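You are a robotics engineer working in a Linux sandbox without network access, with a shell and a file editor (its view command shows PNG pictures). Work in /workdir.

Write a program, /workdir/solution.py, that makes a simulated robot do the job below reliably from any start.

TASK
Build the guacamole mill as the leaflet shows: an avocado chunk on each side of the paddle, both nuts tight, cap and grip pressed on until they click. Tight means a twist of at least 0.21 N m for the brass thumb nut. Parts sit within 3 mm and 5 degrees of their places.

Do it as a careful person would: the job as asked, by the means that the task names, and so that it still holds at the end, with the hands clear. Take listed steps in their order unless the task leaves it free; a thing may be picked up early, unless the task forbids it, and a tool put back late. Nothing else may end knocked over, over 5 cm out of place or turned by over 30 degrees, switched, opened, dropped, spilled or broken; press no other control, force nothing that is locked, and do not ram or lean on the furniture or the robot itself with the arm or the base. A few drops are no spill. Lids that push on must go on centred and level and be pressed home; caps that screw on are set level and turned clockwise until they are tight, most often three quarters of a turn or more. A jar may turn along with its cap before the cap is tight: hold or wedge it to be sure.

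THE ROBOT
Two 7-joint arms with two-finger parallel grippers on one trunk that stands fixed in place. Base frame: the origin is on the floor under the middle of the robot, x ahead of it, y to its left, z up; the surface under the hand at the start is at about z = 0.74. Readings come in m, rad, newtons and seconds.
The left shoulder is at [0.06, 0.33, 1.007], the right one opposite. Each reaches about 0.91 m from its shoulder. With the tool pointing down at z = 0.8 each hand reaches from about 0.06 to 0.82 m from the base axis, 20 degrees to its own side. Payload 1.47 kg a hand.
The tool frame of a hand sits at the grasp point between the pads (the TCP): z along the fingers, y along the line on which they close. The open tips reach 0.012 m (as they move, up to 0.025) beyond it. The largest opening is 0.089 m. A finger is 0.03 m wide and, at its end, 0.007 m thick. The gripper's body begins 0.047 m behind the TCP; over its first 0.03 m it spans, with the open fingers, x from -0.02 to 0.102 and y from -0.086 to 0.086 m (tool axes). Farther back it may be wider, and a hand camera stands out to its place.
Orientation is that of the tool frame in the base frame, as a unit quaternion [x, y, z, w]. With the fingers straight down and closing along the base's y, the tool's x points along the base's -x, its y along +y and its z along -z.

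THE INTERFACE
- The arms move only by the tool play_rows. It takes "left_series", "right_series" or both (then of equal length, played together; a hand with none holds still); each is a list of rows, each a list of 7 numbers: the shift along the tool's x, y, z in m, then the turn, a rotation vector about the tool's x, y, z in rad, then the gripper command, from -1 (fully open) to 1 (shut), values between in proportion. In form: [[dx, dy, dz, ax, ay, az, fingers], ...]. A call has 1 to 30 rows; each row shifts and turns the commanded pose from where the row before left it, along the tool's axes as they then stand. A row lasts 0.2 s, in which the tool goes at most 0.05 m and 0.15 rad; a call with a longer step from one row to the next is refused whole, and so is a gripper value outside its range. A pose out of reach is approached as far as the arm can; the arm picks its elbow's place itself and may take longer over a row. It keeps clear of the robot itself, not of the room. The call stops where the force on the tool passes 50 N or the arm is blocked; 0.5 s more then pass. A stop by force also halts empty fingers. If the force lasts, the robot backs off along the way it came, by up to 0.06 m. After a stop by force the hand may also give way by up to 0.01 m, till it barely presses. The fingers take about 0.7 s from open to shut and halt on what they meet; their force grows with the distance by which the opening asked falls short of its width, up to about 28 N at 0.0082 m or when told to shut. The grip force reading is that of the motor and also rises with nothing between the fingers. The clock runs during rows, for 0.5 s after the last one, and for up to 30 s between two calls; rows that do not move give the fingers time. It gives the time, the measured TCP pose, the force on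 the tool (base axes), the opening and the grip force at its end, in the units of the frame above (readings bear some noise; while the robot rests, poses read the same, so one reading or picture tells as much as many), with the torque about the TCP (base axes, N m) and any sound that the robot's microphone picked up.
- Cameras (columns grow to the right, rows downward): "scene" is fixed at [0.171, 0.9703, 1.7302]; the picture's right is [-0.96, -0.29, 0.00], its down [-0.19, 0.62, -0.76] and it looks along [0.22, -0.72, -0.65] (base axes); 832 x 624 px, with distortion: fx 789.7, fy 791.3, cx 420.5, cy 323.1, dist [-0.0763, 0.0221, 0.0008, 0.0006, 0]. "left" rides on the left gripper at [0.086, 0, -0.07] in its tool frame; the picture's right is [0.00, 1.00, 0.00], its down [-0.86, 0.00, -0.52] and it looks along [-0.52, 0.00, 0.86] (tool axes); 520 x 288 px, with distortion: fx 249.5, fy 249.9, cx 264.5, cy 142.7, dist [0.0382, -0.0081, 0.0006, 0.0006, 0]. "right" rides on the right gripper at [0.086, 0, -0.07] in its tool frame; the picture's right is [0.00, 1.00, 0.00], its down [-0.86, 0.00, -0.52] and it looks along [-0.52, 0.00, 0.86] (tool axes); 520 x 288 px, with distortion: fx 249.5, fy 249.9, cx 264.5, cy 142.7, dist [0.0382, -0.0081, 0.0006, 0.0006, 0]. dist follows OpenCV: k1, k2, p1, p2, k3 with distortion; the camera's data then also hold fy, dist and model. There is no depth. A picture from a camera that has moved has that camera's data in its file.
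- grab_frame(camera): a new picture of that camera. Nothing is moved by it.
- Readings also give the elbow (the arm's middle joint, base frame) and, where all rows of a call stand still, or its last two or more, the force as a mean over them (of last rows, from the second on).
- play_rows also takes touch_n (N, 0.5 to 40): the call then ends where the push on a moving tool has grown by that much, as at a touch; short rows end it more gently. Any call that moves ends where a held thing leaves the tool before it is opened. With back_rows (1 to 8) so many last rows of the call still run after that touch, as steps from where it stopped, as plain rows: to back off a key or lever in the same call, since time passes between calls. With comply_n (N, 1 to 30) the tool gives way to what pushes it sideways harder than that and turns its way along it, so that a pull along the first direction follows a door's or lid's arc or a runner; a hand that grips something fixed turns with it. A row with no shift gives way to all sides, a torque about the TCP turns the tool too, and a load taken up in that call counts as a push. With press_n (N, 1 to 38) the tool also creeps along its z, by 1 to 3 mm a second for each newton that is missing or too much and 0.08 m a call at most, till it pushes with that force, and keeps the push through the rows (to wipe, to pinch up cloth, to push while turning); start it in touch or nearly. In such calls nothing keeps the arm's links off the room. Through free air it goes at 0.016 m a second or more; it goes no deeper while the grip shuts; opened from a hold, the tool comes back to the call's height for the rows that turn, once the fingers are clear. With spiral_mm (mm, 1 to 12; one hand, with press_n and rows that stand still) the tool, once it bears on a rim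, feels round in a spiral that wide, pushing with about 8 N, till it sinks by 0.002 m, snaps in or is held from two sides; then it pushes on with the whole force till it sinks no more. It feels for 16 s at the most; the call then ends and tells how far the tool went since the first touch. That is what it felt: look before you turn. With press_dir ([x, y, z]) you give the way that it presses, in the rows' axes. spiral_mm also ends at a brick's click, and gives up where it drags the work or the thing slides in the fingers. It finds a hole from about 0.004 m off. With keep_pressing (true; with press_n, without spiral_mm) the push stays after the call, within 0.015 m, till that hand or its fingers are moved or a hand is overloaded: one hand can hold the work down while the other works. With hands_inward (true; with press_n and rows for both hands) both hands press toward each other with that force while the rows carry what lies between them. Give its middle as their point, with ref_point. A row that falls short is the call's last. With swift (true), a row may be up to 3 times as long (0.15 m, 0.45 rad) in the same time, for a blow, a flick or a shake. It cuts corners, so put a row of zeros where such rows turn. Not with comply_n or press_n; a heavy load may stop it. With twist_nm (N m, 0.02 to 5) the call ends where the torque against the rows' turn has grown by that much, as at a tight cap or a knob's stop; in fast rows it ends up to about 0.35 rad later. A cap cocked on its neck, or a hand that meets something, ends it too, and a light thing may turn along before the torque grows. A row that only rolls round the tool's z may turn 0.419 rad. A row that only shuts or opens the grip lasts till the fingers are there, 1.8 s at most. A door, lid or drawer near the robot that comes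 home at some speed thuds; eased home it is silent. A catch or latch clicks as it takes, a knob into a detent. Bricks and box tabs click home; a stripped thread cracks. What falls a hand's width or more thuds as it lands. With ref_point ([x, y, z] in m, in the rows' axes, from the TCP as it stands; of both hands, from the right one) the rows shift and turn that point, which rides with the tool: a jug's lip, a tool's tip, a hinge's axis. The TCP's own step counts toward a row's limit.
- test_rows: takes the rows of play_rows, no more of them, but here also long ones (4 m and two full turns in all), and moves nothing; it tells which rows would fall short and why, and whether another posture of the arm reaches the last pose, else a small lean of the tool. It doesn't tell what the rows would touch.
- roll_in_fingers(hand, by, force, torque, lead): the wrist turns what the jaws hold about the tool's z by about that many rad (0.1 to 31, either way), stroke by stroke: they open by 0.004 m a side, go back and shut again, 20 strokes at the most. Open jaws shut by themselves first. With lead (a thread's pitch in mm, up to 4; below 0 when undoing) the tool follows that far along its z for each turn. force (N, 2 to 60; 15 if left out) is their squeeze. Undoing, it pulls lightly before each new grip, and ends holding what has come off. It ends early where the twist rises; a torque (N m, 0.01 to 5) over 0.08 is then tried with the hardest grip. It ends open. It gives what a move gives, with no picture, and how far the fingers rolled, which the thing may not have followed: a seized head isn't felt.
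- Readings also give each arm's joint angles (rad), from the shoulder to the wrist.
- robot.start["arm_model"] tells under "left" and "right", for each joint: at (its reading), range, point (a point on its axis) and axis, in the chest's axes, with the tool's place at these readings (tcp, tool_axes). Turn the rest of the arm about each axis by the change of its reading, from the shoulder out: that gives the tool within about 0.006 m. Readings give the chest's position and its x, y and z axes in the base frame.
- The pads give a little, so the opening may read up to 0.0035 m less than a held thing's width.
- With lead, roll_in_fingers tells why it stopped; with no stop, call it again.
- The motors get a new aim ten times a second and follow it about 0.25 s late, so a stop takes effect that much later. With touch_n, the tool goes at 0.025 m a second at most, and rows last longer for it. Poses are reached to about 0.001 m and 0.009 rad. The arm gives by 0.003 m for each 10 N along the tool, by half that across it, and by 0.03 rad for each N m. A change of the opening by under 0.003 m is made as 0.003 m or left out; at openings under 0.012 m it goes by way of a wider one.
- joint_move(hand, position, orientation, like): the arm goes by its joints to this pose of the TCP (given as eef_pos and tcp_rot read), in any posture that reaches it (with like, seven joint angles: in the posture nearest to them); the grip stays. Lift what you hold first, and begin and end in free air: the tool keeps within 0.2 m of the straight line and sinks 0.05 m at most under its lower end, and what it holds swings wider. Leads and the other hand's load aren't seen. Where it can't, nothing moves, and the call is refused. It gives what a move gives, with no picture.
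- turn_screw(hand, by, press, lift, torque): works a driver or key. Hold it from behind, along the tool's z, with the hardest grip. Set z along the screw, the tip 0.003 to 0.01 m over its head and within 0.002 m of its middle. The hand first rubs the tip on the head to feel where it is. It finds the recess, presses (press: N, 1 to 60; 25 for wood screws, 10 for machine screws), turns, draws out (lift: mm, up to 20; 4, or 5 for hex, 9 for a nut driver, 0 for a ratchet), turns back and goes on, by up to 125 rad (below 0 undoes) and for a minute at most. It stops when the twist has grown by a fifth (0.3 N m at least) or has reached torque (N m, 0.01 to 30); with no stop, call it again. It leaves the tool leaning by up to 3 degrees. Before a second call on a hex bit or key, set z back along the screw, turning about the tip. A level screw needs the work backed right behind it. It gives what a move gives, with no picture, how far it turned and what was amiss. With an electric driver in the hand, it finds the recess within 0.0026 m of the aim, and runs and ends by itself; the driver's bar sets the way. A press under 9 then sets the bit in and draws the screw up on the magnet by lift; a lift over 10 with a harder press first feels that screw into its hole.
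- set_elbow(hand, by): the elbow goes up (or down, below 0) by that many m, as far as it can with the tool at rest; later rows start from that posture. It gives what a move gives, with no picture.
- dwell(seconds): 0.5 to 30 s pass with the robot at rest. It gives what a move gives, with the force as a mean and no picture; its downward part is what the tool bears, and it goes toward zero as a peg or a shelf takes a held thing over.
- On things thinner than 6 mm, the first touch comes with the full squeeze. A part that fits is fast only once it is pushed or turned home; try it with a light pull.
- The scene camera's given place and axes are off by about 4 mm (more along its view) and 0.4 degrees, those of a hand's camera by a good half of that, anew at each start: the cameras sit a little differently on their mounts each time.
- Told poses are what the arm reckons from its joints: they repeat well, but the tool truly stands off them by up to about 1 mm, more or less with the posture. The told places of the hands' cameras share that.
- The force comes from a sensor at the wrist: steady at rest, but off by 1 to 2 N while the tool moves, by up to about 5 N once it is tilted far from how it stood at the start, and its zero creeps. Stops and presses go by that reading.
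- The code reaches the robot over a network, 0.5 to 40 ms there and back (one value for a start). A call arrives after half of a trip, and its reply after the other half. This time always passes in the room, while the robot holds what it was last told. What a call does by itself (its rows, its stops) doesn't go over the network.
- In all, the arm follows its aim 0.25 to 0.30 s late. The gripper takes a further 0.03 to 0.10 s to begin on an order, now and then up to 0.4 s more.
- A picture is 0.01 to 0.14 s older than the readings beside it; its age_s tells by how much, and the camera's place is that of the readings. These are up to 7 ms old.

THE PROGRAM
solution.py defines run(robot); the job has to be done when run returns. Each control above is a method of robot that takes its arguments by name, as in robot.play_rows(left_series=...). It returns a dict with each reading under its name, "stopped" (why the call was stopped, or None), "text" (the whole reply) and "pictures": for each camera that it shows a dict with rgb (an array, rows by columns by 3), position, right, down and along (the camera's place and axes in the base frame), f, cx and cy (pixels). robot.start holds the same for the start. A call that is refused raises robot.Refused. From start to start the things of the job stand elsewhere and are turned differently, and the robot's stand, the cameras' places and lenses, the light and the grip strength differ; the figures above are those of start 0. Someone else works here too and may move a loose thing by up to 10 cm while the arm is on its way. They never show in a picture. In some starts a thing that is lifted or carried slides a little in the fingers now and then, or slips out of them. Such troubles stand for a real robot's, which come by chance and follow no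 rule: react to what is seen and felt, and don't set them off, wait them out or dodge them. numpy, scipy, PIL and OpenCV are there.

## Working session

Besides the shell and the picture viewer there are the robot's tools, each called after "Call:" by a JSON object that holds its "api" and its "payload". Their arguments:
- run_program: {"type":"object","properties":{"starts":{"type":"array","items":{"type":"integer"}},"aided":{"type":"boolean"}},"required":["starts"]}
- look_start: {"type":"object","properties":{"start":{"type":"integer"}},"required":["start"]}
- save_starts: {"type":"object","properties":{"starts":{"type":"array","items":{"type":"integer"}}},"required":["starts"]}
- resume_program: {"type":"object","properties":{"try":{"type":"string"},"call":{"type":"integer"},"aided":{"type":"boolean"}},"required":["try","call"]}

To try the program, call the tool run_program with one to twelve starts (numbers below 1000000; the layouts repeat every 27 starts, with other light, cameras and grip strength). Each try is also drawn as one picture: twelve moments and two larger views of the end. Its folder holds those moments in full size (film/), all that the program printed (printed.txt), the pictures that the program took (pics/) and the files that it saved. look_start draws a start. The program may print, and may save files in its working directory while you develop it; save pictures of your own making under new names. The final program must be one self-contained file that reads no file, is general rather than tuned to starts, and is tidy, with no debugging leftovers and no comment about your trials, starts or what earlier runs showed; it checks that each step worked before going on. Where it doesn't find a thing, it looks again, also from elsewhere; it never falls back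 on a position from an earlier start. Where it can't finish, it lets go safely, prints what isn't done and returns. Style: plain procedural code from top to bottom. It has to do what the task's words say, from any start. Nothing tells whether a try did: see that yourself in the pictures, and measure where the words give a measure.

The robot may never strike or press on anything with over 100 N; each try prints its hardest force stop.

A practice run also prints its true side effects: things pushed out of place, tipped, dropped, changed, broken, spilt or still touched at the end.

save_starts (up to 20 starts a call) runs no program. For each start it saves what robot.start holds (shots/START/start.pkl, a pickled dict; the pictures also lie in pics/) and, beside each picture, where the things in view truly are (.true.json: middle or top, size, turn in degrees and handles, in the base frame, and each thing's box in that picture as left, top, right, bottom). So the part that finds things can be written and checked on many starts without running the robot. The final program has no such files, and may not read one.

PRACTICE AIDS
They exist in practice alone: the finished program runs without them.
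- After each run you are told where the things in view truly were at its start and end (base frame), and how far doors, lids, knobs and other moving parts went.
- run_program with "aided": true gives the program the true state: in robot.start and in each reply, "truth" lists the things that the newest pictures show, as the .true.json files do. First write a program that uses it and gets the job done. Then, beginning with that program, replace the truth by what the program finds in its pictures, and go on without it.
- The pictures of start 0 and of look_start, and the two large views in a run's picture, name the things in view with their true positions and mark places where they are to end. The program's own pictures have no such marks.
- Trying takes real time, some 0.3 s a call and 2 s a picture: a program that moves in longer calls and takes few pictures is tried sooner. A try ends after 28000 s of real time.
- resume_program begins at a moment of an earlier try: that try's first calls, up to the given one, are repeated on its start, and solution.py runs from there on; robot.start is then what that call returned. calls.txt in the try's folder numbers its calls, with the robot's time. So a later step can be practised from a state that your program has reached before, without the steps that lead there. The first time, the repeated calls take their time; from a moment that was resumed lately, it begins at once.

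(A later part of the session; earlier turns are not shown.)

```bash
cd /workdir; cat dev/40_parts.py dev/60_routes.py
```

```text
# ---------------------------------------------------------------- the parts

TABLE_TOP, BOARD_TOP = 0.74, 0.752
ROD_Y, ROD_LEDGE = 0.092, 0.183
# Some flat parts lie on two battens each: their length and their places along the part (mm).
BATTENS = {'deck': (120, (-71, 71)), 'bridge': (40, (-50, 50)), 'crank': (36, (-66, 3))}
# The bench round the mill, in the axes of its base: the board's corners, the table's near edge and the wall.
BOARD_LOW, BOARD_HIGH = np.array([-0.225, -0.43]), np.array([0.105, 0.43])
TABLE_EDGE, WALL = -0.254, -0.575
WORK_AREA = ((0.12, -0.76), (0.92, 0.6))


def corners(points):
    flat = np.ptp(points[:, 2]) == 0
    return points[ConvexHull(points[:, :2] if flat else points).vertices]


def edge(colour, points, inward=False, within=None):
    """An outline to be seen in pictures: a colour ends at a convex piece, or inward at a hole, within a rim."""
    return {'colour': colour, 'points': corners(points), 'inward': inward, 'within': within}


def describe(colour, solids, edges=None, body=None, holes=(), turns=24, flips=False, rests=(), count=1):
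    """A kind of part, with its origin under its middle and its z up as it sits in the mill.

    Its main colour shows on some convex solids, less some holes. It looks the same in so many turns about z.
    Rests are the leans in degrees and the levels at which it may be found, besides upright on board or table."""
    body = np.vstack(solids) if body is None else np.vstack(body)
    return {'colour': colour, 'solids': [corners(solid) for solid in solids], 'body': body, 'turns': turns,
            'edges': edges or [edge(colour, solid) for solid in solids], 'holes': holes, 'flips': flips,
            'rests': (*rests, (0, BOARD_TOP), (0, TABLE_TOP)), 'count': count, 'height': body[:, 2].max(),
            'middle': (np.vstack(solids).min(0) + np.vstack(solids).max(0)) / 2}


def top_face(points):
    return points[points[:, 2] == points[:, 2].max()]


def spacer(colour, length):
    tube = lathe((10, 0), (10, length))
    return describe(colour, [tube], [edge(colour, tube), *[edge('dark', lathe((4.6, z))) for z in (0, length)]],
                    flips=True, rests=LYING, count=2)


LYING, UPTURNED = [(90, BOARD_TOP), (90, TABLE_TOP)], [(180, BOARD_TOP), (180, TABLE_TOP)]
TIPPED, ON_BATTENS = [(11, TABLE_TOP)], [(0, BOARD_TOP + 9 * MM)]
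BASE, RODS = slab(150, 230, 0, 22, corner=3, spacing=9), [lathe((4, 22), (4, 199), y=y) for y in (-92, 92)]
LEAFLET = apply(frame(axes=turn(Y * 0.63)), slab(2, 420, 0, 325, spacing=12))
BOWL = lathe((30, 0), (30, 4), (37, 7), (48, 14), (55, 22), (60, 35), (62.5, 56))
DECK, DECK_HOLE = slab(144, 224, 0, 12, corner=12), lathe((55, 0), (55, 12))
HOPPER, HOPPER_RIM = lathe((53.5, 0), (53.5, 18), (61, 18), (61, 21), (55, 21), (64, 66)), lathe((61.5, 66))
SIEVE, SIEVE_HUB = lathe((50, 0), (50, 3), (0.1, 3)), lathe((11, 3), (11, 19))
BLADES = [slab(3, 94, 0.5, 27.5), lathe((11, 16), (11, 28))]
SHAFT = [lathe((5, 28), (5, 106)), lathe((4, 106), (4, 118)), lathe((2.4, 118), (2.4, 128))]
CHUNK = MM * np.array([[share * np.cos(a) - 14.5, y, share * np.sin(a)] for y in np.linspace(-21, 21, 8)
                       for share in (0, 15, 29 * np.sqrt(1 - ((y - 7) / 50) ** 2)) for a in np.linspace(0, 1.57, 9)])
BRIDGE = slab(30, 220, 0, 14, corner=8, spacing=3)
CRANK, CRANK_PIN = slab(24, 88, 0, 12, corner=8, y=-31, spacing=3), lathe((4, 12), (4, 32), y=-62)
KEYHOLE, PIN_TOP = top_face(slab(6.2, 8.2, 0, 12)), lathe((2, 32), y=-62)
NUT_HEAD, NUT_COLLAR = lathe((14.7, 5), (14.7, 14)), lathe((8, 0), (8, 5))
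KINDS = {
    'base': describe('red', [BASE], [edge('red', slab(150, 230, 1.5, 20, 3)), edge('brass', lathe((40, 24.4))),
                                     *[edge('steel', rod) for rod in RODS]], [BASE, *RODS], turns=2),
    'leaflet': describe('paper', [LEAFLET], turns=1),
    'bowl': describe('blue', [BOWL], body=[BOWL, BOWL * [0.95, 0.95, 1]], rests=TIPPED),
    'deck': describe('red', [DECK], [edge('lit red', slab(144, 224, 10.4, 10.4, 12)), edge('lit red', top_face(DECK_HOLE), True),
                                     *[edge('lit red', lathe((4.7, 12), y=y), True) for y in (-92, 92)]],
                     [DECK[np.hypot(DECK[:, 0], DECK[:, 1]) > 55 * MM], DECK_HOLE], [DECK_HOLE],
                     turns=2, rests=ON_BATTENS),
    'hopper': describe('tin', [lathe((65.5, 66))],
                       [edge('tin', lathe((64, 66))), edge('tin', HOPPER_RIM, True),
                        edge('tin', lathe((51, 3)), within=HOPPER_RIM), edge('tin', lathe((45, 3)), True, HOPPER_RIM)],
                       [HOPPER, lathe((45, 3), (51, 3), (51, 18), (61.5, 66))], [lathe((60, 66))], rests=TIPPED),
    'sieve': describe('grey', [SIEVE], [edge('grey', SIEVE), edge('brass', SIEVE_HUB), edge('dark', lathe((4.6, 19)))],
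                      [SIEVE, SIEVE_HUB], rests=TIPPED),
    'paddle': describe('green', BLADES, [*[edge('green', p) for p in BLADES], *[edge('steel', p) for p in SHAFT]],
                       BLADES + SHAFT, turns=2),
    'bridge': describe('red', [BRIDGE], [edge('lit red', slab(30, 220, 12.4, 12.4, 8)), edge('lit red', lathe((5.5, 14)), True),
                                         *[edge('lit red', lathe((4.7, 14), y=y), True) for y in (-92, 92)]],
                       turns=2, rests=ON_BATTENS),
    'crank': describe('black', [CRANK], [edge('black', CRANK), edge('lit black', top_face(CRANK)),
                                         edge('dark', KEYHOLE), edge('light', CRANK_PIN)],
                      [CRANK, CRANK_PIN], turns=1, rests=ON_BATTENS),
    'long spacer': spacer('black', 75),
    'short spacer': spacer('green', 60),
    'chunk': describe('avocado', [CHUNK], [edge('yellow', CHUNK)], turns=1, count=2),
    'nut': describe('brass', [NUT_HEAD, NUT_COLLAR],
                    [edge('brass', NUT_HEAD), edge('brass', NUT_COLLAR), *[edge('dark', lathe((4.6, z))) for z in (0, 14)]],
                    rests=[*LYING, *UPTURNED, (30, TABLE_TOP), (55, TABLE_TOP)], count=2),
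    'grip': describe('green', [lathe((9, 0), (11.7, 6), (13, 20), (13, 29), (8, 35))], rests=LYING),
    'cap': describe('brass', [lathe((9, 0), (9, 14), (6, 18))], rests=LYING),
    # Not parts, but the spots by which paddle and crank are measured where they have to meet.
    'shaft': describe('light', [lathe((4.8, 106))], count=0),
    'keyhole': describe('dark', [KEYHOLE], count=0),
}


def off_board(points):
    """How far some points lie beyond the board's edge; before the mill is found, all count as on the board."""
    if 'bench' not in STATE:
        return np.full(np.shape(points)[:-1], -1.0)
    local = apply(inverse(STATE['bench']), points)[..., :2]
    return np.maximum(BOARD_LOW - local, local - BOARD_HIGH).max(-1)


def ground(points):
    """Height of the board or the table under some points."""
    return np.where(off_board(points) < 0, BOARD_TOP, TABLE_TOP)


def size_of(kind):
    return np.ptp(KINDS[kind]['body'], axis=0).max()


def middle_of(part):
    return apply(part['pose'], KINDS[part['kind']]['middle'])


def body_of(part):
    return apply(part['pose'], KINDS[part['kind']]['body'])



# ---------------------------------------------------------------- finding room for the hand

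PARKED = {'right': frame([0.26, -0.35, 1.14], pointing_down(0)), 'left': frame([0.26, 0.56, 1.14], pointing_down(0.8))}
# The pegs and the paddle's socket on the board, a fence before the things at the table's far left, and its near edge.
FIXTURES = np.vstack([*[lathe((4, 0), (4, 13), x=x, y=y) for x in (-5, 55) for y in (-330, -390)],
                      lathe((11, 0), (11, 16), x=-85, y=-345), slab(500, 1, 0, 100, y=545, spacing=12),
                      slab(1, 1100, -13, -12)[::2] + X * TABLE_EDGE])
# How to look at a spot, in order of choice: the camera's dip in degrees, and how much farther off it stays.
STEEP = ((90, 0), (90, 0.04), (78, 0), (90, 0.08), (78, 0.06), (90, 0.13), (64, 0), (64, 0.08))
SLANTING = ((55, 0), (62, 0), (55, 0.04), (62, 0.05), (55, 0.09), (62, 0.1))
AHEAD = np.radians([0, -15, 15, -30, 30, -50, 50, -90, 90])
# The room round the mill into which someone may push it while a hand is on its way.
MILL_YARD = slab(300, 380, 0, 220, corner=75, spacing=20)
COLUMNS = [lathe((70, 700), (70, 1000), x=x / MM, y=y / MM)[::3] for x, y in SHOULDERS.values()]


def hand_boxes(opening):
    """The hand as boxes (low corner, high corner) in the tool's axes; the first four are its pads."""
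    half, tip = opening / 2 / MM, tip_reach(opening) / MM
    finger = np.array([[[-15, half, tip - 11], [15, half + 7.5, tip]], [[-16, half, tip - 45], [16, half + 13.5, tip - 11]],
                       [[-13, half, tip - 55], [13, half + 24, tip - 45]], [[-13, half, tip - 66], [13, half + 38, tip - 55]],
                       [[-8, half + 10, -85], [8, 52 + 0.76 * half, tip - 63]]])
    fingers = np.stack([finger, np.sort(finger * [1, -1, 1], axis=1)], 1).reshape(-1, 2, 3)
    return MM * np.concatenate([fingers, [
        [[-24, -53, -70], [24, 53, -47]], [[-31, -53, -110], [31, 53, -70]], [[-40, -55, -230], [40, 55, -110]],
        [[-58, -18, -120], [-30, 18, -77]], [[73, -14, -100], [111, 14, -63]],
        [[55, -7, -112], [80, 7, -85]], [[30, -7, -130], [55, 7, -100]]]])


def box_corners(boxes):
    return np.stack([boxes[:, pick, [0, 1, 2]] for pick in np.ndindex(2, 2, 2)], 1).reshape(-1, 3)


def gap_to(points, pose, boxes):
    """The least distance from some points to boxes that ride on a pose, up to 5 cm."""
    local = apply(inverse(pose), points).astype(np.float32)
    local = local[((local > boxes[:, 0].min(0) - 0.05) & (local < boxes[:, 1].max(0) + 0.05)).all(1)]
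    gaps = [np.maximum(np.maximum(low - local, local - high), 0) for low, high in boxes.astype(np.float32)]
    return np.sqrt(min((gap * gap).sum(1).min(initial=0.0025) for gap in gaps))


def to_wall(points):
    return apply(inverse(STATE['bench']), points)[..., 1] - WALL


def headroom(poses, boxes):
    """For each pose, the least distance of boxes that ride on it from the bench, and from the wall less a margin."""
    points = box_corners(boxes) @ poses[:, :3, :3].transpose(0, 2, 1) + poses[:, None, :3, 3]
    off_table = apply(inverse(STATE['bench']), points)[..., 0] < TABLE_EDGE - 3 * MM
    return np.minimum(points[..., 2] - ground(points) + 0.015 * off_table, to_wall(points) - 0.008).min(1)


def bulk_of(part):
    """The points of a part that the hand keeps clear of; a spacer on its side may be rolled away a little."""
    points = body_of(part)
    if 'spacer' in part['kind'] and lean_of(part['pose']) > 80:
        aside = unit(np.cross(part['pose'][:3, 2], Z))
        points -= 0.3 * np.outer((points - middle_of(part)) @ aside, aside)
    return points


def obstacles(*but):
    """Points on all that stands on the bench, but for some parts."""
    rim = slab(*(BOARD_HIGH - BOARD_LOW) / MM, 0, 0)[::2] + [*(BOARD_LOW + BOARD_HIGH) / 2, 0]
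    rim = rim[np.isclose(rim[:, :2], BOARD_LOW).any(1) | np.isclose(rim[:, :2], BOARD_HIGH).any(1)]
    points = np.vstack([apply(STATE['bench'], np.vstack([FIXTURES, rim])), *STATE['battens'], *COLUMNS,
                        *[bulk_of(part) for part in STATE['parts'] if not any(part is other for other in but)]])
    return points[np.unique(np.round(points / 0.003) @ [1e6, 1e3, 1], return_index=True)[1]]


def other_hand(hand):
    return HANDS[hand == 'right']


def arm_balls(hand, angles):
    """For rows of joint angles: the middles of the balls that stand for elbow, forearm and wrist."""
    joints = arm_frames(hand, angles)[1]
    return np.stack([joints[:, 3], (joints[:, 3] + joints[:, 4]) / 2, joints[:, 4], joints[:, 6]], 1)


@functools.cache
def parked_arm(hand):
    """Points in a parked arm, and in the room under its hand, from where the other arm could not rise."""
    return cKDTree([*arm_balls(hand, postures(hand, [PARKED[hand]])[0])[0], *PARKED[hand][:3, 3] + np.outer([0.06, -0.06, -0.18], Z)])


def arm_gaps(hand, angles, points):
    """For rows of joint angles: the least distance of forearm and wrist from some points, the wall and the other arm."""
    balls, radii = arm_balls(hand, angles), np.array([0.1, 0.095, 0.095, 0.06])
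    gaps = [cKDTree(points).query(balls, distance_upper_bound=0.16)[0], to_wall(balls),
            parked_arm(other_hand(hand)).query(balls)[0] - 0.115]
    return (np.min(gaps, 0) - radii).min(1)


def judge(hand, poses, openings, points, rise, least=None):
    """What each tool pose costs, coming down on it from above: infinite if it is out of reach or has no room.

    Poses like one to which the arm did not find its way cost more."""
    least = least or STATE['least gap']
    poses, costs, shapes = np.array(poses), np.full(len(poses), np.inf), [hand_boxes(opening) for opening in openings]
    roomy = np.min([headroom(poses, boxes) for boxes in shapes], 0) > least
    if not roomy.any():
        return costs
    angles, good = postures(hand, poses)
    above, good_above = postures(hand, [shifted(pose, Z * rise) for pose in poses], angles)
    good &= good_above & (np.abs(above - angles).max(1) < 0.5 + 3 * rise) & (arm_gaps(hand, angles, points) > 0.005)
    for index in np.flatnonzero(good & roomy):
        gap, height = min(0.05, to_wall(apply(poses[index], box_corners(shapes[0]))).min() / 2 - 0.007), 0.0
        while gap > least and height < rise + 0.004:
            here = gap_to(points, shifted(poses[index], Z * height), shapes[0])
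            gap, height = min(gap, here + height / 20 * (here > least)), height + max(here, 0.004)
        if gap > least:
            wrist, stretched = np.abs(angles[index, 4:]), above[index, 3] < 0.72
            costs[index] = 4 * np.exp(-gap / 0.005) + 0.3 * wrist[0] + 0.1 * wrist[2] ** 2 + 2 * (wrist[2] > 2.85) + 3 * stretched
    for goal in STATE['missed'][hand]:
        alike = np.einsum('nij,ij->n', poses[:, :3, :3], goal[:3, :3]) > 2.4
        costs += 4 * (alike & (np.linalg.norm(poses[:, :2, 3] - goal[:2, 3], axis=1) < 0.12))
    return costs


def route_is_clear(hand, stations, points, margin):
    """Whether the hand and its load stay clear while the joints go evenly from each posture to the next."""
    path = np.vstack([np.linspace(a, b, int(np.abs(b - a).max() / (0.012 + 2 * margin)) + 2)
                      for a, b in zip(stations, stations[1:])])
    poses = arm_frames(hand, path)[0]
    shapes = [(np.eye(4), hand_boxes(float(reading(hand, 'width'))))]
    if STATE['held']:
        body = KINDS[STATE['held']['part']['kind']]['body']
        strips = np.array_split(body[body[:, 1].argsort()], 8)
        shapes.append((STATE['held']['pose'], np.array([[strip.min(0), strip.max(0)] for strip in strips])))
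    return (all(headroom(poses @ place, boxes).min() > margin for place, boxes in shapes)
            and all(gap_to(points, pose @ place, boxes) > margin for pose in poses[np.argsort(poses[:, 2, 3])] for place, boxes in shapes)
            and arm_gaps(hand, path, points).min() > -0.01)


def stations_over(hand, pose, angles, points, margin):
    """The clear poses at and straight over a pose that the arm reaches from its posture there, each with its posture."""
    poses = [shifted(pose, Z * rise) for rise in np.arange(11) * 0.025]
    above, good = postures(hand, poses, angles)
    above[0], good[0] = angles, True
    return [station for station, within in zip(zip(poses, above), np.cumprod(good))
            if within and route_is_clear(hand, [station[1]] * 2, points, margin)]


def passes_between(hand, start, goal):
    """Poses with postures by way of which a route may go: over either end and drawn in or leaning out, and high up."""
    poses = []
    for pose in (goal, start):
        inward = unit([*(SHOULDERS[hand] - pose[:2, 3]), 0])
        poses += [frame(pose[:3, 3] + inward * back + Z * up, turn(np.cross(Z, inward) * lean) @ pose[:3, :3])
                  for back, up, lean in ((0.06, 0.06, 0), (0.12, 0.1, 0), (0, 0.07, 0.3), (0, 0.11, 0.5))]
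        poses += [frame([x, y * np.sign(SHOULDERS[hand][1]), 1.14], pose[:3, :3]) for x, y in ((0.5, 0.15), (0.4, 0.3))]
    return [(pose, angles) for pose, angles, good in zip(poses, *postures(hand, poses)) if good]


def find_route(hand, goal, points, margin, detour):
    """A clear route from straight over the tool to straight over a pose, as poses with postures, or None."""
    def is_clear(one, other):
        return route_is_clear(hand, [one[1], other[1]], points, margin)

    ends = stations_over(hand, goal, postures(hand, [goal])[0][0], points, margin)
    starts = ends and stations_over(hand, STATE['aim'][hand], reading(hand, 'joint angles'), points, margin)
    rungs = {tuple(sum(pose[2, 3] < height for pose, _ in ladder[:-1]) for ladder in (starts, ends))
             for height in np.arange(0.75, 1.3, 0.025)} if starts else ()
    for up, down in sorted(rungs):
        if is_clear(starts[up], ends[down]):
            return [starts[up], ends[down]]
    passes, tails = passes_between(hand, STATE['aim'][hand], goal) if starts and detour else [], [[end] for end in ends[::-3]]
    while passes and tails:
        links = [next((tail for tail in tails if is_clear(way, tail[0])), None) for way in passes]
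        tails = [[way, *tail] for way, tail in zip(passes, links) if tail]
        passes = [way for way, tail in zip(passes, links) if not tail]
        route = next(([start, *tail] for tail in tails for start in starts[::-3] if is_clear(start, tail[0])), None)
        if route:
            return route
    return None


def swing_in_legs(hand, goal, angles):
    """Swings the arm to a posture in short legs, over which it strays less from the even way."""
    now = reading(hand, 'joint angles')
    length = np.linalg.norm(np.diff(arm_frames(hand, np.linspace(now, angles, 9))[0][:, :3, 3], axis=0), axis=1).sum()
    steps = np.linspace(now, angles, int(length / 0.14) + 2)[1:]
    for pose, step in zip([*arm_frames(hand, steps)[0][:-1], goal], steps):
        swing_to(hand, pose, step)


def travel(hand, goal):
    """Takes the tool to a pose: straight up, across by the joints, straight down; near the mill, from high up and slowly."""
    other = other_hand(hand)
    if np.linalg.norm(STATE['aim'][other][:3, 3] - PARKED[other][:3, 3]) > 0.01 and goal is not PARKED[hand]:
        travel(other, PARKED[other])
    points, yard = obstacles(*[STATE['held']['part']] if STATE['held'] else []), apply(placed('base')[0]['pose'], MILL_YARD)
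    roomy = find_route(hand, goal, np.vstack([points, yard]), 0.04, False)
    route = roomy or find_route(hand, goal, np.vstack([points, yard]), 0.014, False)
    for margin, detour in ((0.02, False), (0.01, False), (0.015, True), (0.005, True), (0.0005, True)):
        route = route or find_route(hand, goal, points, margin, detour)
    if not route:
        STATE['missed'][hand].append(goal)
        raise Setback(f'no clear route for the {hand} hand')
    near_mill = not route_is_clear(hand, postures(hand, [goal] * 2)[0], yard, 0.014)
    log('route', bool(roomy), len(route))
    if route[0][0][2, 3] > STATE['aim'][hand][2, 3]:
        go(hand, route[0][0], stride=0.03)
    for pose, angles in route[1:]:
        (swing_to if roomy else swing_in_legs)(hand, pose, angles)
    if route[-1][0][2, 3] > goal[2, 3]:
        go(hand, goal, **{'stride': 0.005, 'touch_n': 8} if near_mill else {'stride': 0.03})


def hands_for(spot):
    """The hands that may work at a spot, the handier one first."""
    return ('left', 'right') if spot[1] > STATE['bench'][1, 3] + 0.12 else ('right', 'left')[:1 + (spot[1] > -0.2)]


def view_of(spot, distance, headings=None, hand=None, vantages=STEEP):
    """Takes a picture of a spot from the handiest place, with the camera toward one of some headings, the first if it can."""
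    points, choices = obstacles(), np.arange(12) * np.pi / 6 if headings is None else headings
    for hand in [hand] if hand else hands_for(spot):
        for dip, further in vantages:
            axes = [pointing_down(angle, np.radians(dip - 90) + CAMERA_DIP) for angle in choices]
            poses = [frame(spot - tool @ apply(CAMERA_MOUNT, Z * (distance + further)), tool) for tool in axes]
            costs = judge(hand, poses, [float(reading(hand, 'width'))], points, 0.02, least=0.022)
            costs += 0 if headings is None else 2 * np.abs(wrap(headings - headings[0], np.pi))
            if np.isfinite(costs.min()):
                travel(hand, poses[costs.argmin()])
                return look(hand)
    raise Setback('there is no place to look from')
```

```bash
cd /workdir; cat dev/62_survey.py dev/64_grips.py dev/66_seats.py
```

```text
# ---------------------------------------------------------------- looking over the bench

# Places for the camera over the bench, in the axes of the mill's base: hand, x, y and heading.
LOOKOUTS = (('right', -0.13, -0.05, 1.57), ('right', -0.02, -0.2, 1.57), ('right', -0.13, -0.3, -1.57),
            ('right', 0.03, -0.36, -1.57), ('left', -0.13, 0.36, 1.57), ('left', -0.07, 0.2, -1.57))


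def overhead(place, heading):
    """The tool's pose with its camera at a place and looking straight down."""
    axes = pointing_down(heading, CAMERA_DIP)
    return frame(place - axes @ CAMERA_MOUNT[:3, 3], axes)


def find_base():
    """Raises the hands, finds the mill's base and returns the pictures taken."""
    pictures = STATE['robot'].start['pictures']
    views = [make_view(hand, pictures[hand], FULL_OPENING, STATE['mount'][hand]) for hand in HANDS]
    for hand in HANDS:
        if STATE['aim'][hand][2, 3] < 1.07:
            lift(hand, 1.08 - STATE['aim'][hand][2, 3], stride=0.025)
    swing_to('left', PARKED['left'], postures('left', [PARKED['left']])[0][0])
    for place in ([0.5, -0.08, 1.22], [0.45, -0.25, 1.22], [0.45, 0.08, 1.22]):
        goal = overhead(place, np.pi / 2)
        swing_to('right', goal, postures('right', [goal])[0][0])
        views.append(look('right'))
        for part in sort_out(sightings('base', views) + sightings('deck', views), []):
            if part['kind'] == 'base' and part['score'] > 0.5:
                part.update(pose=part['pose'] @ frame(axes=turn(Z * np.pi * (part['pose'][0, 0] < 0))), placed=True)
                STATE['parts'], STATE['bench'] = [part], part['pose']
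                return views[2:]
    raise Setback('the base of the mill is not to be seen')


def find_leaflet(views):
    """Finds the leaflet behind the mill, so that the hands keep clear of it."""
    def pose_of(x, y, heading):
        return STATE['bench'] @ frame([x, y, TABLE_TOP - BOARD_TOP], turn(Z * heading))

    best = np.array([0.17, 0.0, 0.0])
    for scale in (4, 2, 2, 1):
        for step in np.diag([0.007, 0.012, 0.03]) * scale:
            best = max((best + k * step for k in range(-2, 3)), key=lambda at: cover('leaflet', pose_of(*at), views))
    pose = fit('leaflet', pose_of(*best), views, (8, 8, 0.1), (0.1, 0.1, 3))[0]
    STATE['parts'].append({'kind': 'leaflet', 'pose': pose, 'score': 1.0, 'placed': True})


def loose(kind=None):
    held = STATE['held'] and STATE['held']['part']
    return [part for part in STATE['parts'] if not part['placed'] and part is not held and kind in (None, part['kind'])]


def placed(kind):
    return [part for part in STATE['parts'] if part['placed'] and part['kind'] == kind]


def forget(part):
    STATE['parts'] = [other for other in STATE['parts'] if other is not part]


def is_missing(kind):
    return len(placed(kind)) + sum(part['score'] > SURE for part in loose(kind)) < KINDS[kind]['count']


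def take_in(found):
    """Keeps the best set of the loose parts and some new sightings."""
    parts = loose()
    others = [part for part in STATE['parts'] if not any(part is one for one in parts)]
    STATE['parts'] = others + sort_out(parts + found, others)


def notice(views, afresh=None):
    """Brings the loose parts up to date with new pictures; looks anew for those in doubt, and for one kind."""
    for view in views:
        view.pop('clear', None)
    for part in loose():
        points = body_of(part)[::5]
        seen = [view for view in views if sample(clear_pixels(view), project(view, points)[None]).mean() > 0.6
                and unit(view['eye'][:3, 3] - points[0])[2] > 0.5]
        if seen:
            pose, part['score'] = settle(part['kind'], part['pose'], seen, 3, (5, 3, 2))
            part['pose'] = pose if part['score'] > SURE else part['pose']
    take_in([part for kind in KINDS if is_missing(kind) or kind == afresh for part in sightings(kind, views)])


def survey(shift=(0, 0)):
    """Takes pictures of the whole bench from above."""
    views = []
    for hand, x, y, heading in LOOKOUTS:
        goal = overhead(apply(STATE['bench'], [x + shift[0], y + shift[1], 0.39]), heading)
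        if postures(hand, [goal])[1][0]:
            travel(hand, goal)
            set_opening(hand, FULL_OPENING)
            views.append(look(hand))
    return views


def search_round(kind, spot):
    """Looks for a kind of part round a spot, from above and from two sides, however it lies and on whatever."""
    views = [view_of(spot, 0.27)] + [view_of(spot, 0.27, AHEAD + side, vantages=SLANTING) for side in (-1.6, 1.6)]
    notice(views, afresh=kind)
    if is_missing(kind):
        take_in(askew_sightings(kind, views, spot, 0.2))
    log('search round', kind, [(round(p['score'], 2), middle_of(p), round(lean_of(p['pose'])), p.get('askew')) for p in loose(kind)])


def search(kind, shift=(0, 0)):
    """Looks over the whole bench for a kind of part; for one that stays missing, also in any pose and on the mill."""
    views = survey(shift)
    notice(views, afresh=kind)
    if is_missing(kind):
        take_in(askew_sightings(kind, views))
    if is_missing(kind):
        search_round(kind, apply((placed('deck') or placed('base'))[0]['pose'], Z * 0.02))
    log('search', kind, [(round(p['score'], 2), middle_of(p), round(lean_of(p['pose'])), p.get('askew')) for p in loose(kind)])


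def take_stock():
    """Finds the base, the leaflet and the parts, and with their help the true mounts of the cameras."""
    views = find_base() + survey()
    find_leaflet(views)
    notice(views)
    marks = [part for part in STATE['parts']
             if part['score'] > 0.6 and lean_of(part['pose']) < 2 and part['kind'] not in ('leaflet', 'crank')]
    for hand in HANDS:
        own = [view for view in views if view['hand'] == hand]
        STATE['mount'][hand] = calibrate(own, marks) if own else STATE['mount'][hand]
    for part in loose() + placed('base'):
        part['pose'] = settle(part['kind'], part['pose'], views, 2, (3, 2))[0]
        length, spots = BATTENS.get(part['kind'], (0, ()))
        on_board = shifted(part['pose'], Z * (BOARD_TOP - part['pose'][2, 3]))
        STATE['battens'] += [apply(on_board, slab(length, 12, 0, 9, y=y, spacing=3)) for y in spots]


# ---------------------------------------------------------------- choosing a grip

def pinch(point, width, bite, pitch=0, aside=0, spin=0, roll=0, cost=0.0):
    """A way to hold a part: the pads close on a point of it, so far within their tips and aside (mm, degrees)."""
    axes = turn(Z * np.radians(spin)) @ turn(X * np.radians(roll)) @ pointing_down(0, np.radians(pitch))
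    place = np.multiply(point, MM) - axes @ [aside * MM, 0, tip_reach(width * MM) - bite * MM]
    return {'pose': frame(place, axes), 'width': width * MM, 'cost': cost}


def from_above(point, width, depth, pitches=(0, -15, 15), spins=(0,), roll=0):
    """Pinches from above, in which the pads reach so deep under a point at the top of the part."""
    return [pinch(np.subtract(point, Z * (depth - 15 * abs(np.sin(np.radians(pitch))))), width, 0, pitch, 0, spin, roll,
                  cost=abs(pitch) / 10) for pitch in pitches for spin in spins]


def across(height, width, depth, pitches, cost=0):
    """Pinches for a turned part that lies on its side, in which a corner of the pads reaches so deep past its axis."""
    return [pinch((np.sign(pitch) * depth, 0, height), width, 0, pitch, 15 * np.sign(pitch * (90 - abs(pitch))),
                  cost=cost + abs(abs(pitch) - 45) / 25 + 7 / depth) for pitch in pitches]


def by_the_tips(height, width):
    """Shallow pinches for a turned part that lies on its side where the fingers have little room."""
    return [pinch((0, 0, height), width, bite, pitch, aside, cost=2 + 5 / bite + (aside / 10) ** 2)
            for bite in (2.5, 5) for pitch in (-90, 90, 70, 110) for aside in (-17, -13, -8, 0, 8, 13, 17)]


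def tube_grips(length, width):
    return (from_above((0, 0, length), width, 20) + across(length - 16, width, 7.5, (-45, 45, -60, 60, -30, 30, -75, 75))
            + across(8, width, 6, (-70, 70), cost=3))


GRIPS = {
    'long spacer': tube_grips(75, 20),
    'short spacer': tube_grips(60, 20),
    'bowl': [grip for side in (-1, 1) for grip in from_above((0, side * 58, 56), 6, 15, roll=-15 * side)],
    'deck': from_above((63.5, 0, 12), 17, 16, spins=(-90, 90))
    + [{**grip, 'cost': 4} for grip in from_above((63.5, 0, 12), 17, 10, (0,), (-90, 90))],
    'hopper': [grip for side in (-1, 1) for grip in from_above((0, side * 59, 66), 5, 17, roll=-12 * side)],
    'sieve': from_above((0, 0, 19), 22, 13),
    'paddle': from_above((0, 0, 106), 10, 30, (0,), range(0, 180, 15)) + from_above((0, 0, 106), 10, 25, (-15, 15), (0, 90))
    + [grip for height in (76, 92) for grip in across(height, 10, 8.4 - height / 20, (45, 55, 37), cost=6)],
    'chunk': [pinch((x, 0, 19), 42, 4.5, pitch * side, 0, 90 + 90 * side)
              for x, pitch in ((-7, 13), (-7, 11), (-3, 8), (-5, 7), (-3, 6), (0, 4)) for side in (1, -1)],
    'bridge': from_above((0, 0, 14), 30, 11, spins=(90,)),
    'nut': from_above((0, 0, 14), 29, 11, (0,)),
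    'crank': from_above((0, -24, 12), 24, 9.5, spins=(-90, 90)),
    'cap': from_above((0, 0, 18), 18, 14),
    'grip': from_above((0, 0, 35), 26, 20) + across(22, 26, 9.5, (-45, 45, -60, 60, -30, 30)),
}
# The grips by which a nut or the cap with some lean is turned a quarter toward upright.
TURNING_UP = {
    ('nut', 90): across(9.5, 29, 3, (45, -45)),
    ('nut', 180): [pinch((0, 0, 12), 29, 0, pitch, 15 * np.sign(pitch), cost=4) for pitch in (120, -120, 130, -130)],
    ('cap', 90): across(15, 18, 6.5, (-45, 45)),
}
# Further grips that serve only to set a part down where it is easier to take.
ROUGH_GRIPS = {
    'long spacer': [grip for height in (37, 60) for depth in (7.5, 3) for grip in across(height, 20, depth, (-90, 90))],
    'short spacer': [grip for depth in (7.5, 3) for grip in across(30, 20, depth, (-90, 90))],
    'bridge': [grip for y in (-55, 55) for grip in from_above((0, y, 14), 30, 11, (0,), (-90, 90))]
    + [pinch((0, y, z), 30, 0, pitch, 0, 90, cost=4) for y, z, pitch in ((-90, 6, 50), (-97, 3, 36), (-100, 2, 30))],
    'chunk': from_above((-5, 0, 29), 42, 20, (0, -15, 15, -30, 30), (0, 180)),
    'nut': [pinch((0, 0, 9.5), 29, bite, pitch, aside, cost=4 / bite + abs(aside) / 10 + abs(pitch) / 60)
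            for bite in (2.5, 5) for pitch in (0, 20, -20, 40, -40, 60, -60, 90, -90) for aside in (-9, 0, 9)]
    + TURNING_UP['nut', 180] + [pinch((0, 0, 11.5), 29, 0, 180, cost=4)],
    'cap': across(15, 18, 6.5, (-45, 45, -38, 38)) + across(13, 18, 6.5, (-30, 30)) + across(8, 18, 6.5, (-90, 90))
    + by_the_tips(7, 18) + [pinch((0, 0, 9), 18, 2.5, 0, aside, roll=90, cost=5) for aside in (-12, 0, 12)],
    'grip': across(22, 26, 9.5, (-90, 90)) + by_the_tips(23, 26),
}


def symmetries(kind, flips=False):
    """The turns that leave a kind of part looking the same."""
    traits = KINDS[kind]
    turns = [frame(axes=turn(Z * 2 * np.pi * k / traits['turns'])) for k in range(traits['turns'])]
    over = frame(Z * traits['height'], turn(X * np.pi))
    return turns + [over @ one for one in turns if flips and traits['flips']]


def release_opening(width):
    """How far the fingers open to let go of a part; a wide part leaves little room."""
    return width + (0.008 if width < 0.04 else 0.004)


def best_seat(hand, kind, grip, seats, points, limit=np.inf):
    """For a part held in a grip: the cost, the part's pose and the tool's pose at the handiest of some seats."""
    best, pads = (limit, None, None), hand_boxes(grip['width'])[:4]
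    for seat in sorted(seats, key=lambda seat: seat['cost']):
        if seat['cost'] < best[0] and ('place' in seat or hand in hands_for(seat['pose'][:3, 3])):
            poses = [seat['pose'] @ one @ grip['pose'] for one in symmetries(kind)]
            costs = judge(hand, poses, [release_opening(grip['width']), grip['width']], points, seat['rise']) + seat['cost']
            costs[[cost < best[0] and gap_to(points, pose, pads) < 0.5 * MM for pose, cost in zip(poses, costs)]] = np.inf
            if costs.min() < best[0]:
                best = (costs.min(), seat, poses[costs.argmin()])
    return best


def plan_pick(part, grips, seats, *without):
    """The handiest way to take a part to one of some seats, if some other parts were not there, or None."""
    kind, plans = part['kind'], []
    points, others = obstacles(*without), obstacles(part, *without)
    stands = [part['pose'] @ one for one in symmetries(kind, flips=True)]
    for rank, hand in enumerate(hands_for(middle_of(part))):
        rank += STATE['failed'][kind, hand] ** 2 / 2
        for grip in sorted(grips, key=lambda grip: grip['cost']):
            least = min([plan['cost'] for plan in plans], default=np.inf) - grip['cost'] - rank
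            at_seat = None
            options = [stand for stand in stands if (stand @ grip['pose'])[2, 2] < -0.45]
            for spare in (0.022, 0.012, 0.006) if options and least > 0 else ():
                costs = judge(hand, [stand @ grip['pose'] for stand in options],
                              [grip['width'] + spare, grip['width']], points, HOVER)
                costs += [2 * ((stand @ grip['pose'])[2, 0] < -0.4) for stand in options]
                if costs.min() < least:
                    at_seat = best_seat(hand, kind, grip, seats, others, least)[0] if at_seat is None else at_seat
                    cost = costs.min() + at_seat
                    if cost < least:
                        least = cost
                        plans.append({'cost': cost + grip['cost'] + rank, 'kind': kind, 'hand': hand, 'grip': grip, 'seats': seats,
                                      'stand': options[costs.argmin()], 'opening': grip['width'] + spare})
    return min(plans, key=lambda plan: plan['cost'], default=None)


# ---------------------------------------------------------------- the places in the mill

RODS_AT = [(0, -92), (0, 92)]
# For each kind, in the leaflet's order: the part that shows where it goes, its spots on that part, its height there,
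# and the heights above its place at which it may catch on the way down, each with the play that it has (all in mm).
PLACES = {
    'long spacer': ('base', RODS_AT, 22, {177: 0.8}),
    'bowl': ('base', [(0, 0)], 22, {5: 1.2}),
    'deck': ('base', [(0, 0)], 97, {102: 0.8}),
    'hopper': ('deck', [(0, 0)], -6, {18: 1.2}),
    'sieve': ('hopper', [(0, 0)], 3.5, {15: 1.2}),
    'paddle': ('sieve', [(0, 0)], 3.5, {16: 0.8}),
    'chunk': ('paddle', [(28, 0), (-28, 0)], 0, {}),
    'short spacer': ('deck', RODS_AT, 12, {90: 0.8}),
    'bridge': ('paddle', [(0, 0)], 71, {57: 2, 47: 1.2, 35.5: 0.7, 31: 0.8}),
    'nut': ('bridge', RODS_AT, 14, {16: 0.8}),
    'crank': ('paddle', [(0, 0)], 106, {22: 0.9, 12: 0.7}),
    'grip': ('crank', [(0, -62)], 12, {20: 0.8}),
    'cap': ('crank', [(0, 0)], 12, {10: 0.8}),
}
ON_RODS = ('long spacer', 'deck', 'short spacer', 'bridge')
# For parts that fit only when rightly turned: how far from their middle a turn takes up their play.
LEVERS = {'deck': ROD_Y, 'bridge': ROD_Y, 'crank': 0.016}
PECKS = 45
# From how far over their places some parts may be let go, where the hand has no room lower down (mm).
DROPS = {'long spacer': (0, 20, 40, 60), 'short spacer': (0, 20, 40, 60), 'chunk': (2, 5, 9, 16, 20, 25, 30)}
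# A chunk that has swung in the fingers may be let go a little tilted (rad).
TILTS = {'chunk': (0, -0.09, 0.09)}
# The heights over their places under which parts have found their way in, to be let go, turned or pressed (mm).
LOW_ENOUGH = {'bowl': 2.2, 'chunk': 8, 'nut': 11, 'cap': 4, 'grip': 6}
THREAD, TIGHT = 1.25 * MM, 0.3
# The crank hangs on the shaft's key by so much, without and with the cap, and turns on it by so much to either side (rad).
CRANK_SAGS, CRANK_PLAY = (0.087, 0.06), 0.05
SOFT_SQUEEZES = MM * np.array([2, 2.6, 3.2])
HOVER = 0.06
# The openings by which the fingers come down on the grip, with the lower one staying just under the crank.
SQUEEZE_OPENINGS = MM * np.array([74, 70, 66, 62, 58])
# The room that the mill takes up as it grows.
MILL = np.vstack([slab(150, 230, 0, 109, spacing=12), lathe((64, 109), (64, 157)), slab(30, 220, 109, 199, spacing=12)])


def places(kind):
    """The poses of a kind of part in the finished mill."""
    guide, spots, z, _ = PLACES[kind]
    pose = placed(guide)[0]['pose']
    pointer = placed({'chunk': 'paddle', 'crank': 'paddle', 'nut': 'bridge'}.get(kind, 'deck')) or placed('base')
    level = turn(Z * wrap(heading_of(pointer[0]['pose']), np.pi))
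    axes = pose[:3, :3] if guide == 'crank' else level
    if kind == 'chunk':
        pose = shifted(pose, (placed('deck')[0]['pose'] - pose)[:3, 3] * [0.5, 0.5, 0])
    return [frame(pose[:3, 3] + axes @ [x * MM, y * MM, z * MM], axes if kind == 'grip' else level @ turn(Z * np.pi * (x < 0)))
            for x, y in spots]


def free_seats(kind, but=None):
    """Where a part may be let go: at a place that no other has taken, or, where it can slide home, some way above it."""
    seats = []
    for index, pose in enumerate(places(kind)):
        if not any(part['place'] == index and part is not but for part in placed(kind)):
            for short in np.multiply(DROPS.get(kind, [0]), MM):
                catches = {height * MM - short: room * MM for height, room in PLACES[kind][3].items()}
                rise = max([0.016 if kind == 'nut' else 0.04 - short, *catches]) + 0.018
                seats += [{'place': index, 'pose': shifted(pose, Z * short) @ frame(axes=turn(Y * tilt)), 'short': short,
                           'tilt': tilt, 'catches': catches, 'rise': rise, 'up': pose[:3, 2],
                           'cost': short * (5 if catches else 300) + 35 * abs(tilt)} for tilt in TILTS.get(kind, [0])]
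    return seats


def serving_hands():
    """The hands that reach over the middle of the mill."""
    over = frame(apply(placed('base')[0]['pose'], Z * 0.26), pointing_down(0))
    return [hand for hand in HANDS if postures(hand, [over])[1][0]] or HANDS


def pick_cost(hand, kind, pose, points):
    """What it would cost to take a part with a pose in a grip that brings it to its place, or stands a nut or the cap up."""
    lean = 90 * round(lean_of(pose) / 90)
    grips = TURNING_UP.get((kind, lean), GRIPS[kind][:6])
    turns = symmetries(kind, flips=True)[::2 if KINDS[kind]['turns'] > 2 and lean != 90 else 1]
    tools = [pose @ one @ grip['pose'] for grip in grips for one in turns]
    tools, width = [tool for tool in tools if tool[2, 2] < -0.45], GRIPS[kind][0]['width']
    return judge(hand, tools, [width + 0.012, width], points, HOVER).min() if tools else np.inf


def spare_seats(part):
    """Free spots on the bench where a part may be set down, as near to upright as it can, and be taken again with ease."""
    kind, found = part['kind'], []
    others = np.vstack([obstacles(part), apply(placed('base')[0]['pose'], MILL)])
    taken = cKDTree(np.vstack([others[others[:, 2] > BOARD_TOP + 2 * MM], body_of(part)])[:, :2])
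    spots = apply(STATE['bench'], np.stack(np.meshgrid(np.arange(-0.21, 0.24, 0.01), np.arange(-0.5, 0.51, 0.01), [0]), -1))
    spots = spots.reshape(-1, 3)
    hands = serving_hands()
    reach = np.min([np.linalg.norm(spots[:, :2] - SHOULDERS[hand], axis=1) for hand in hands], 0)
    spots = spots[(reach > 0.26) & (reach < 0.66) & (taken.query(spots[:, :2])[0] > 0.03)]
    for lean in (0,) if lean_of(part['pose']) < 70 else (90, 180) if lean_of(part['pose']) > 135 else (0, 90):
        for heading in np.arange(4 if lean == 90 else max(1, 4 // KINDS[kind]['turns'])) * np.pi / 2:
            shape = resting(kind, np.zeros(3), heading, lean, 0)
            plan = np.unique(np.round(apply(shape, KINDS[kind]['body'])[:, :2] / 0.008), axis=0) * 0.008
            points = spots[:, None] + np.c_[plan, np.zeros(len(plan))]
            room, beyond = taken.query(points[..., :2], distance_upper_bound=0.1)[0].min(1), off_board(points)
            costs = np.linalg.norm(spots - middle_of(part), axis=1) + 6 * np.exp(-room / 0.03)
            to_edges = apply(inverse(STATE['bench']), points)[..., :2].min(1) - [TABLE_EDGE + 0.025, WALL + 0.06]
            costs[(room < 0.016) | (beyond.max(1) > -0.006) & (beyond.min(1) < 0.015) | (to_edges.min(1) < 0)] = np.inf
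            for _ in range(6):
                spot, cost = spots[costs.argmin()], costs.min()
                costs[np.linalg.norm(spots - spot, axis=1) < 0.06] = np.inf
                pose = shifted(shape, [*spot[:2], ground(spot)])
                hand = min(hands, key=lambda hand: np.linalg.norm(spot[:2] - SHOULDERS[hand]))
                cost += pick_cost(hand, kind, pose, others) + lean / (8 if kind in ('nut', 'cap') else 30) if np.isfinite(cost) else 0
                found += [(cost, pose)] if np.isfinite(cost) else []
    return [{'pose': shifted(pose, Z * short), 'short': short, 'catches': {}, 'rise': HOVER, 'up': Z, 'cost': cost + 100 * short}
            for cost, pose in sorted(found, key=lambda pair: pair[0])[:20]
            for short in ((0, 0.005, 0.009, 0.012) if kind in ('nut', 'cap', 'bridge') else (0,))]


def plan_aside(part, *without):
    return plan_pick(part, GRIPS[part['kind']] + ROUGH_GRIPS.get(part['kind'], []), spare_seats(part), *without)


def first_to_move(part, plan_for):
    """The loose neighbour of a part without which there would be a plan for it, or None."""
    near = cKDTree(body_of(part))
    gaps = [(near.query(body_of(other))[0].min(), other) for other in loose() if other is not part]
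    for gap, other in sorted(gaps, key=lambda pair: pair[0])[:3]:
        if gap < 0.07 and plan_for(other) and plan_aside(other):
            return other
    return None


def movable(part):
    """A part, if it can be set aside; else the neighbour that has to go before it, or None."""
    return part if plan_aside(part) else first_to_move(part, lambda other: plan_aside(part, other))


def in_the_way(part):
    """Which part to set aside, if there is no way to bring a part straight to its place: a neighbour or the part itself."""
    seats = free_seats(part['kind'])
    return first_to_move(part, lambda other: plan_pick(part, GRIPS[part['kind']], seats, other)) or movable(part)


def under_deck():
    """A loose part to set aside, lest one should be out of reach under the deck's edge, or None."""
    deck = cKDTree(apply(places('deck')[0], DECK)[:, :2])
    under = [part for part in loose() if part['kind'] != 'deck' and deck.query(body_of(part)[:, :2])[0].min() < 0.042]
    return next(filter(None, map(movable, under)), None)
```

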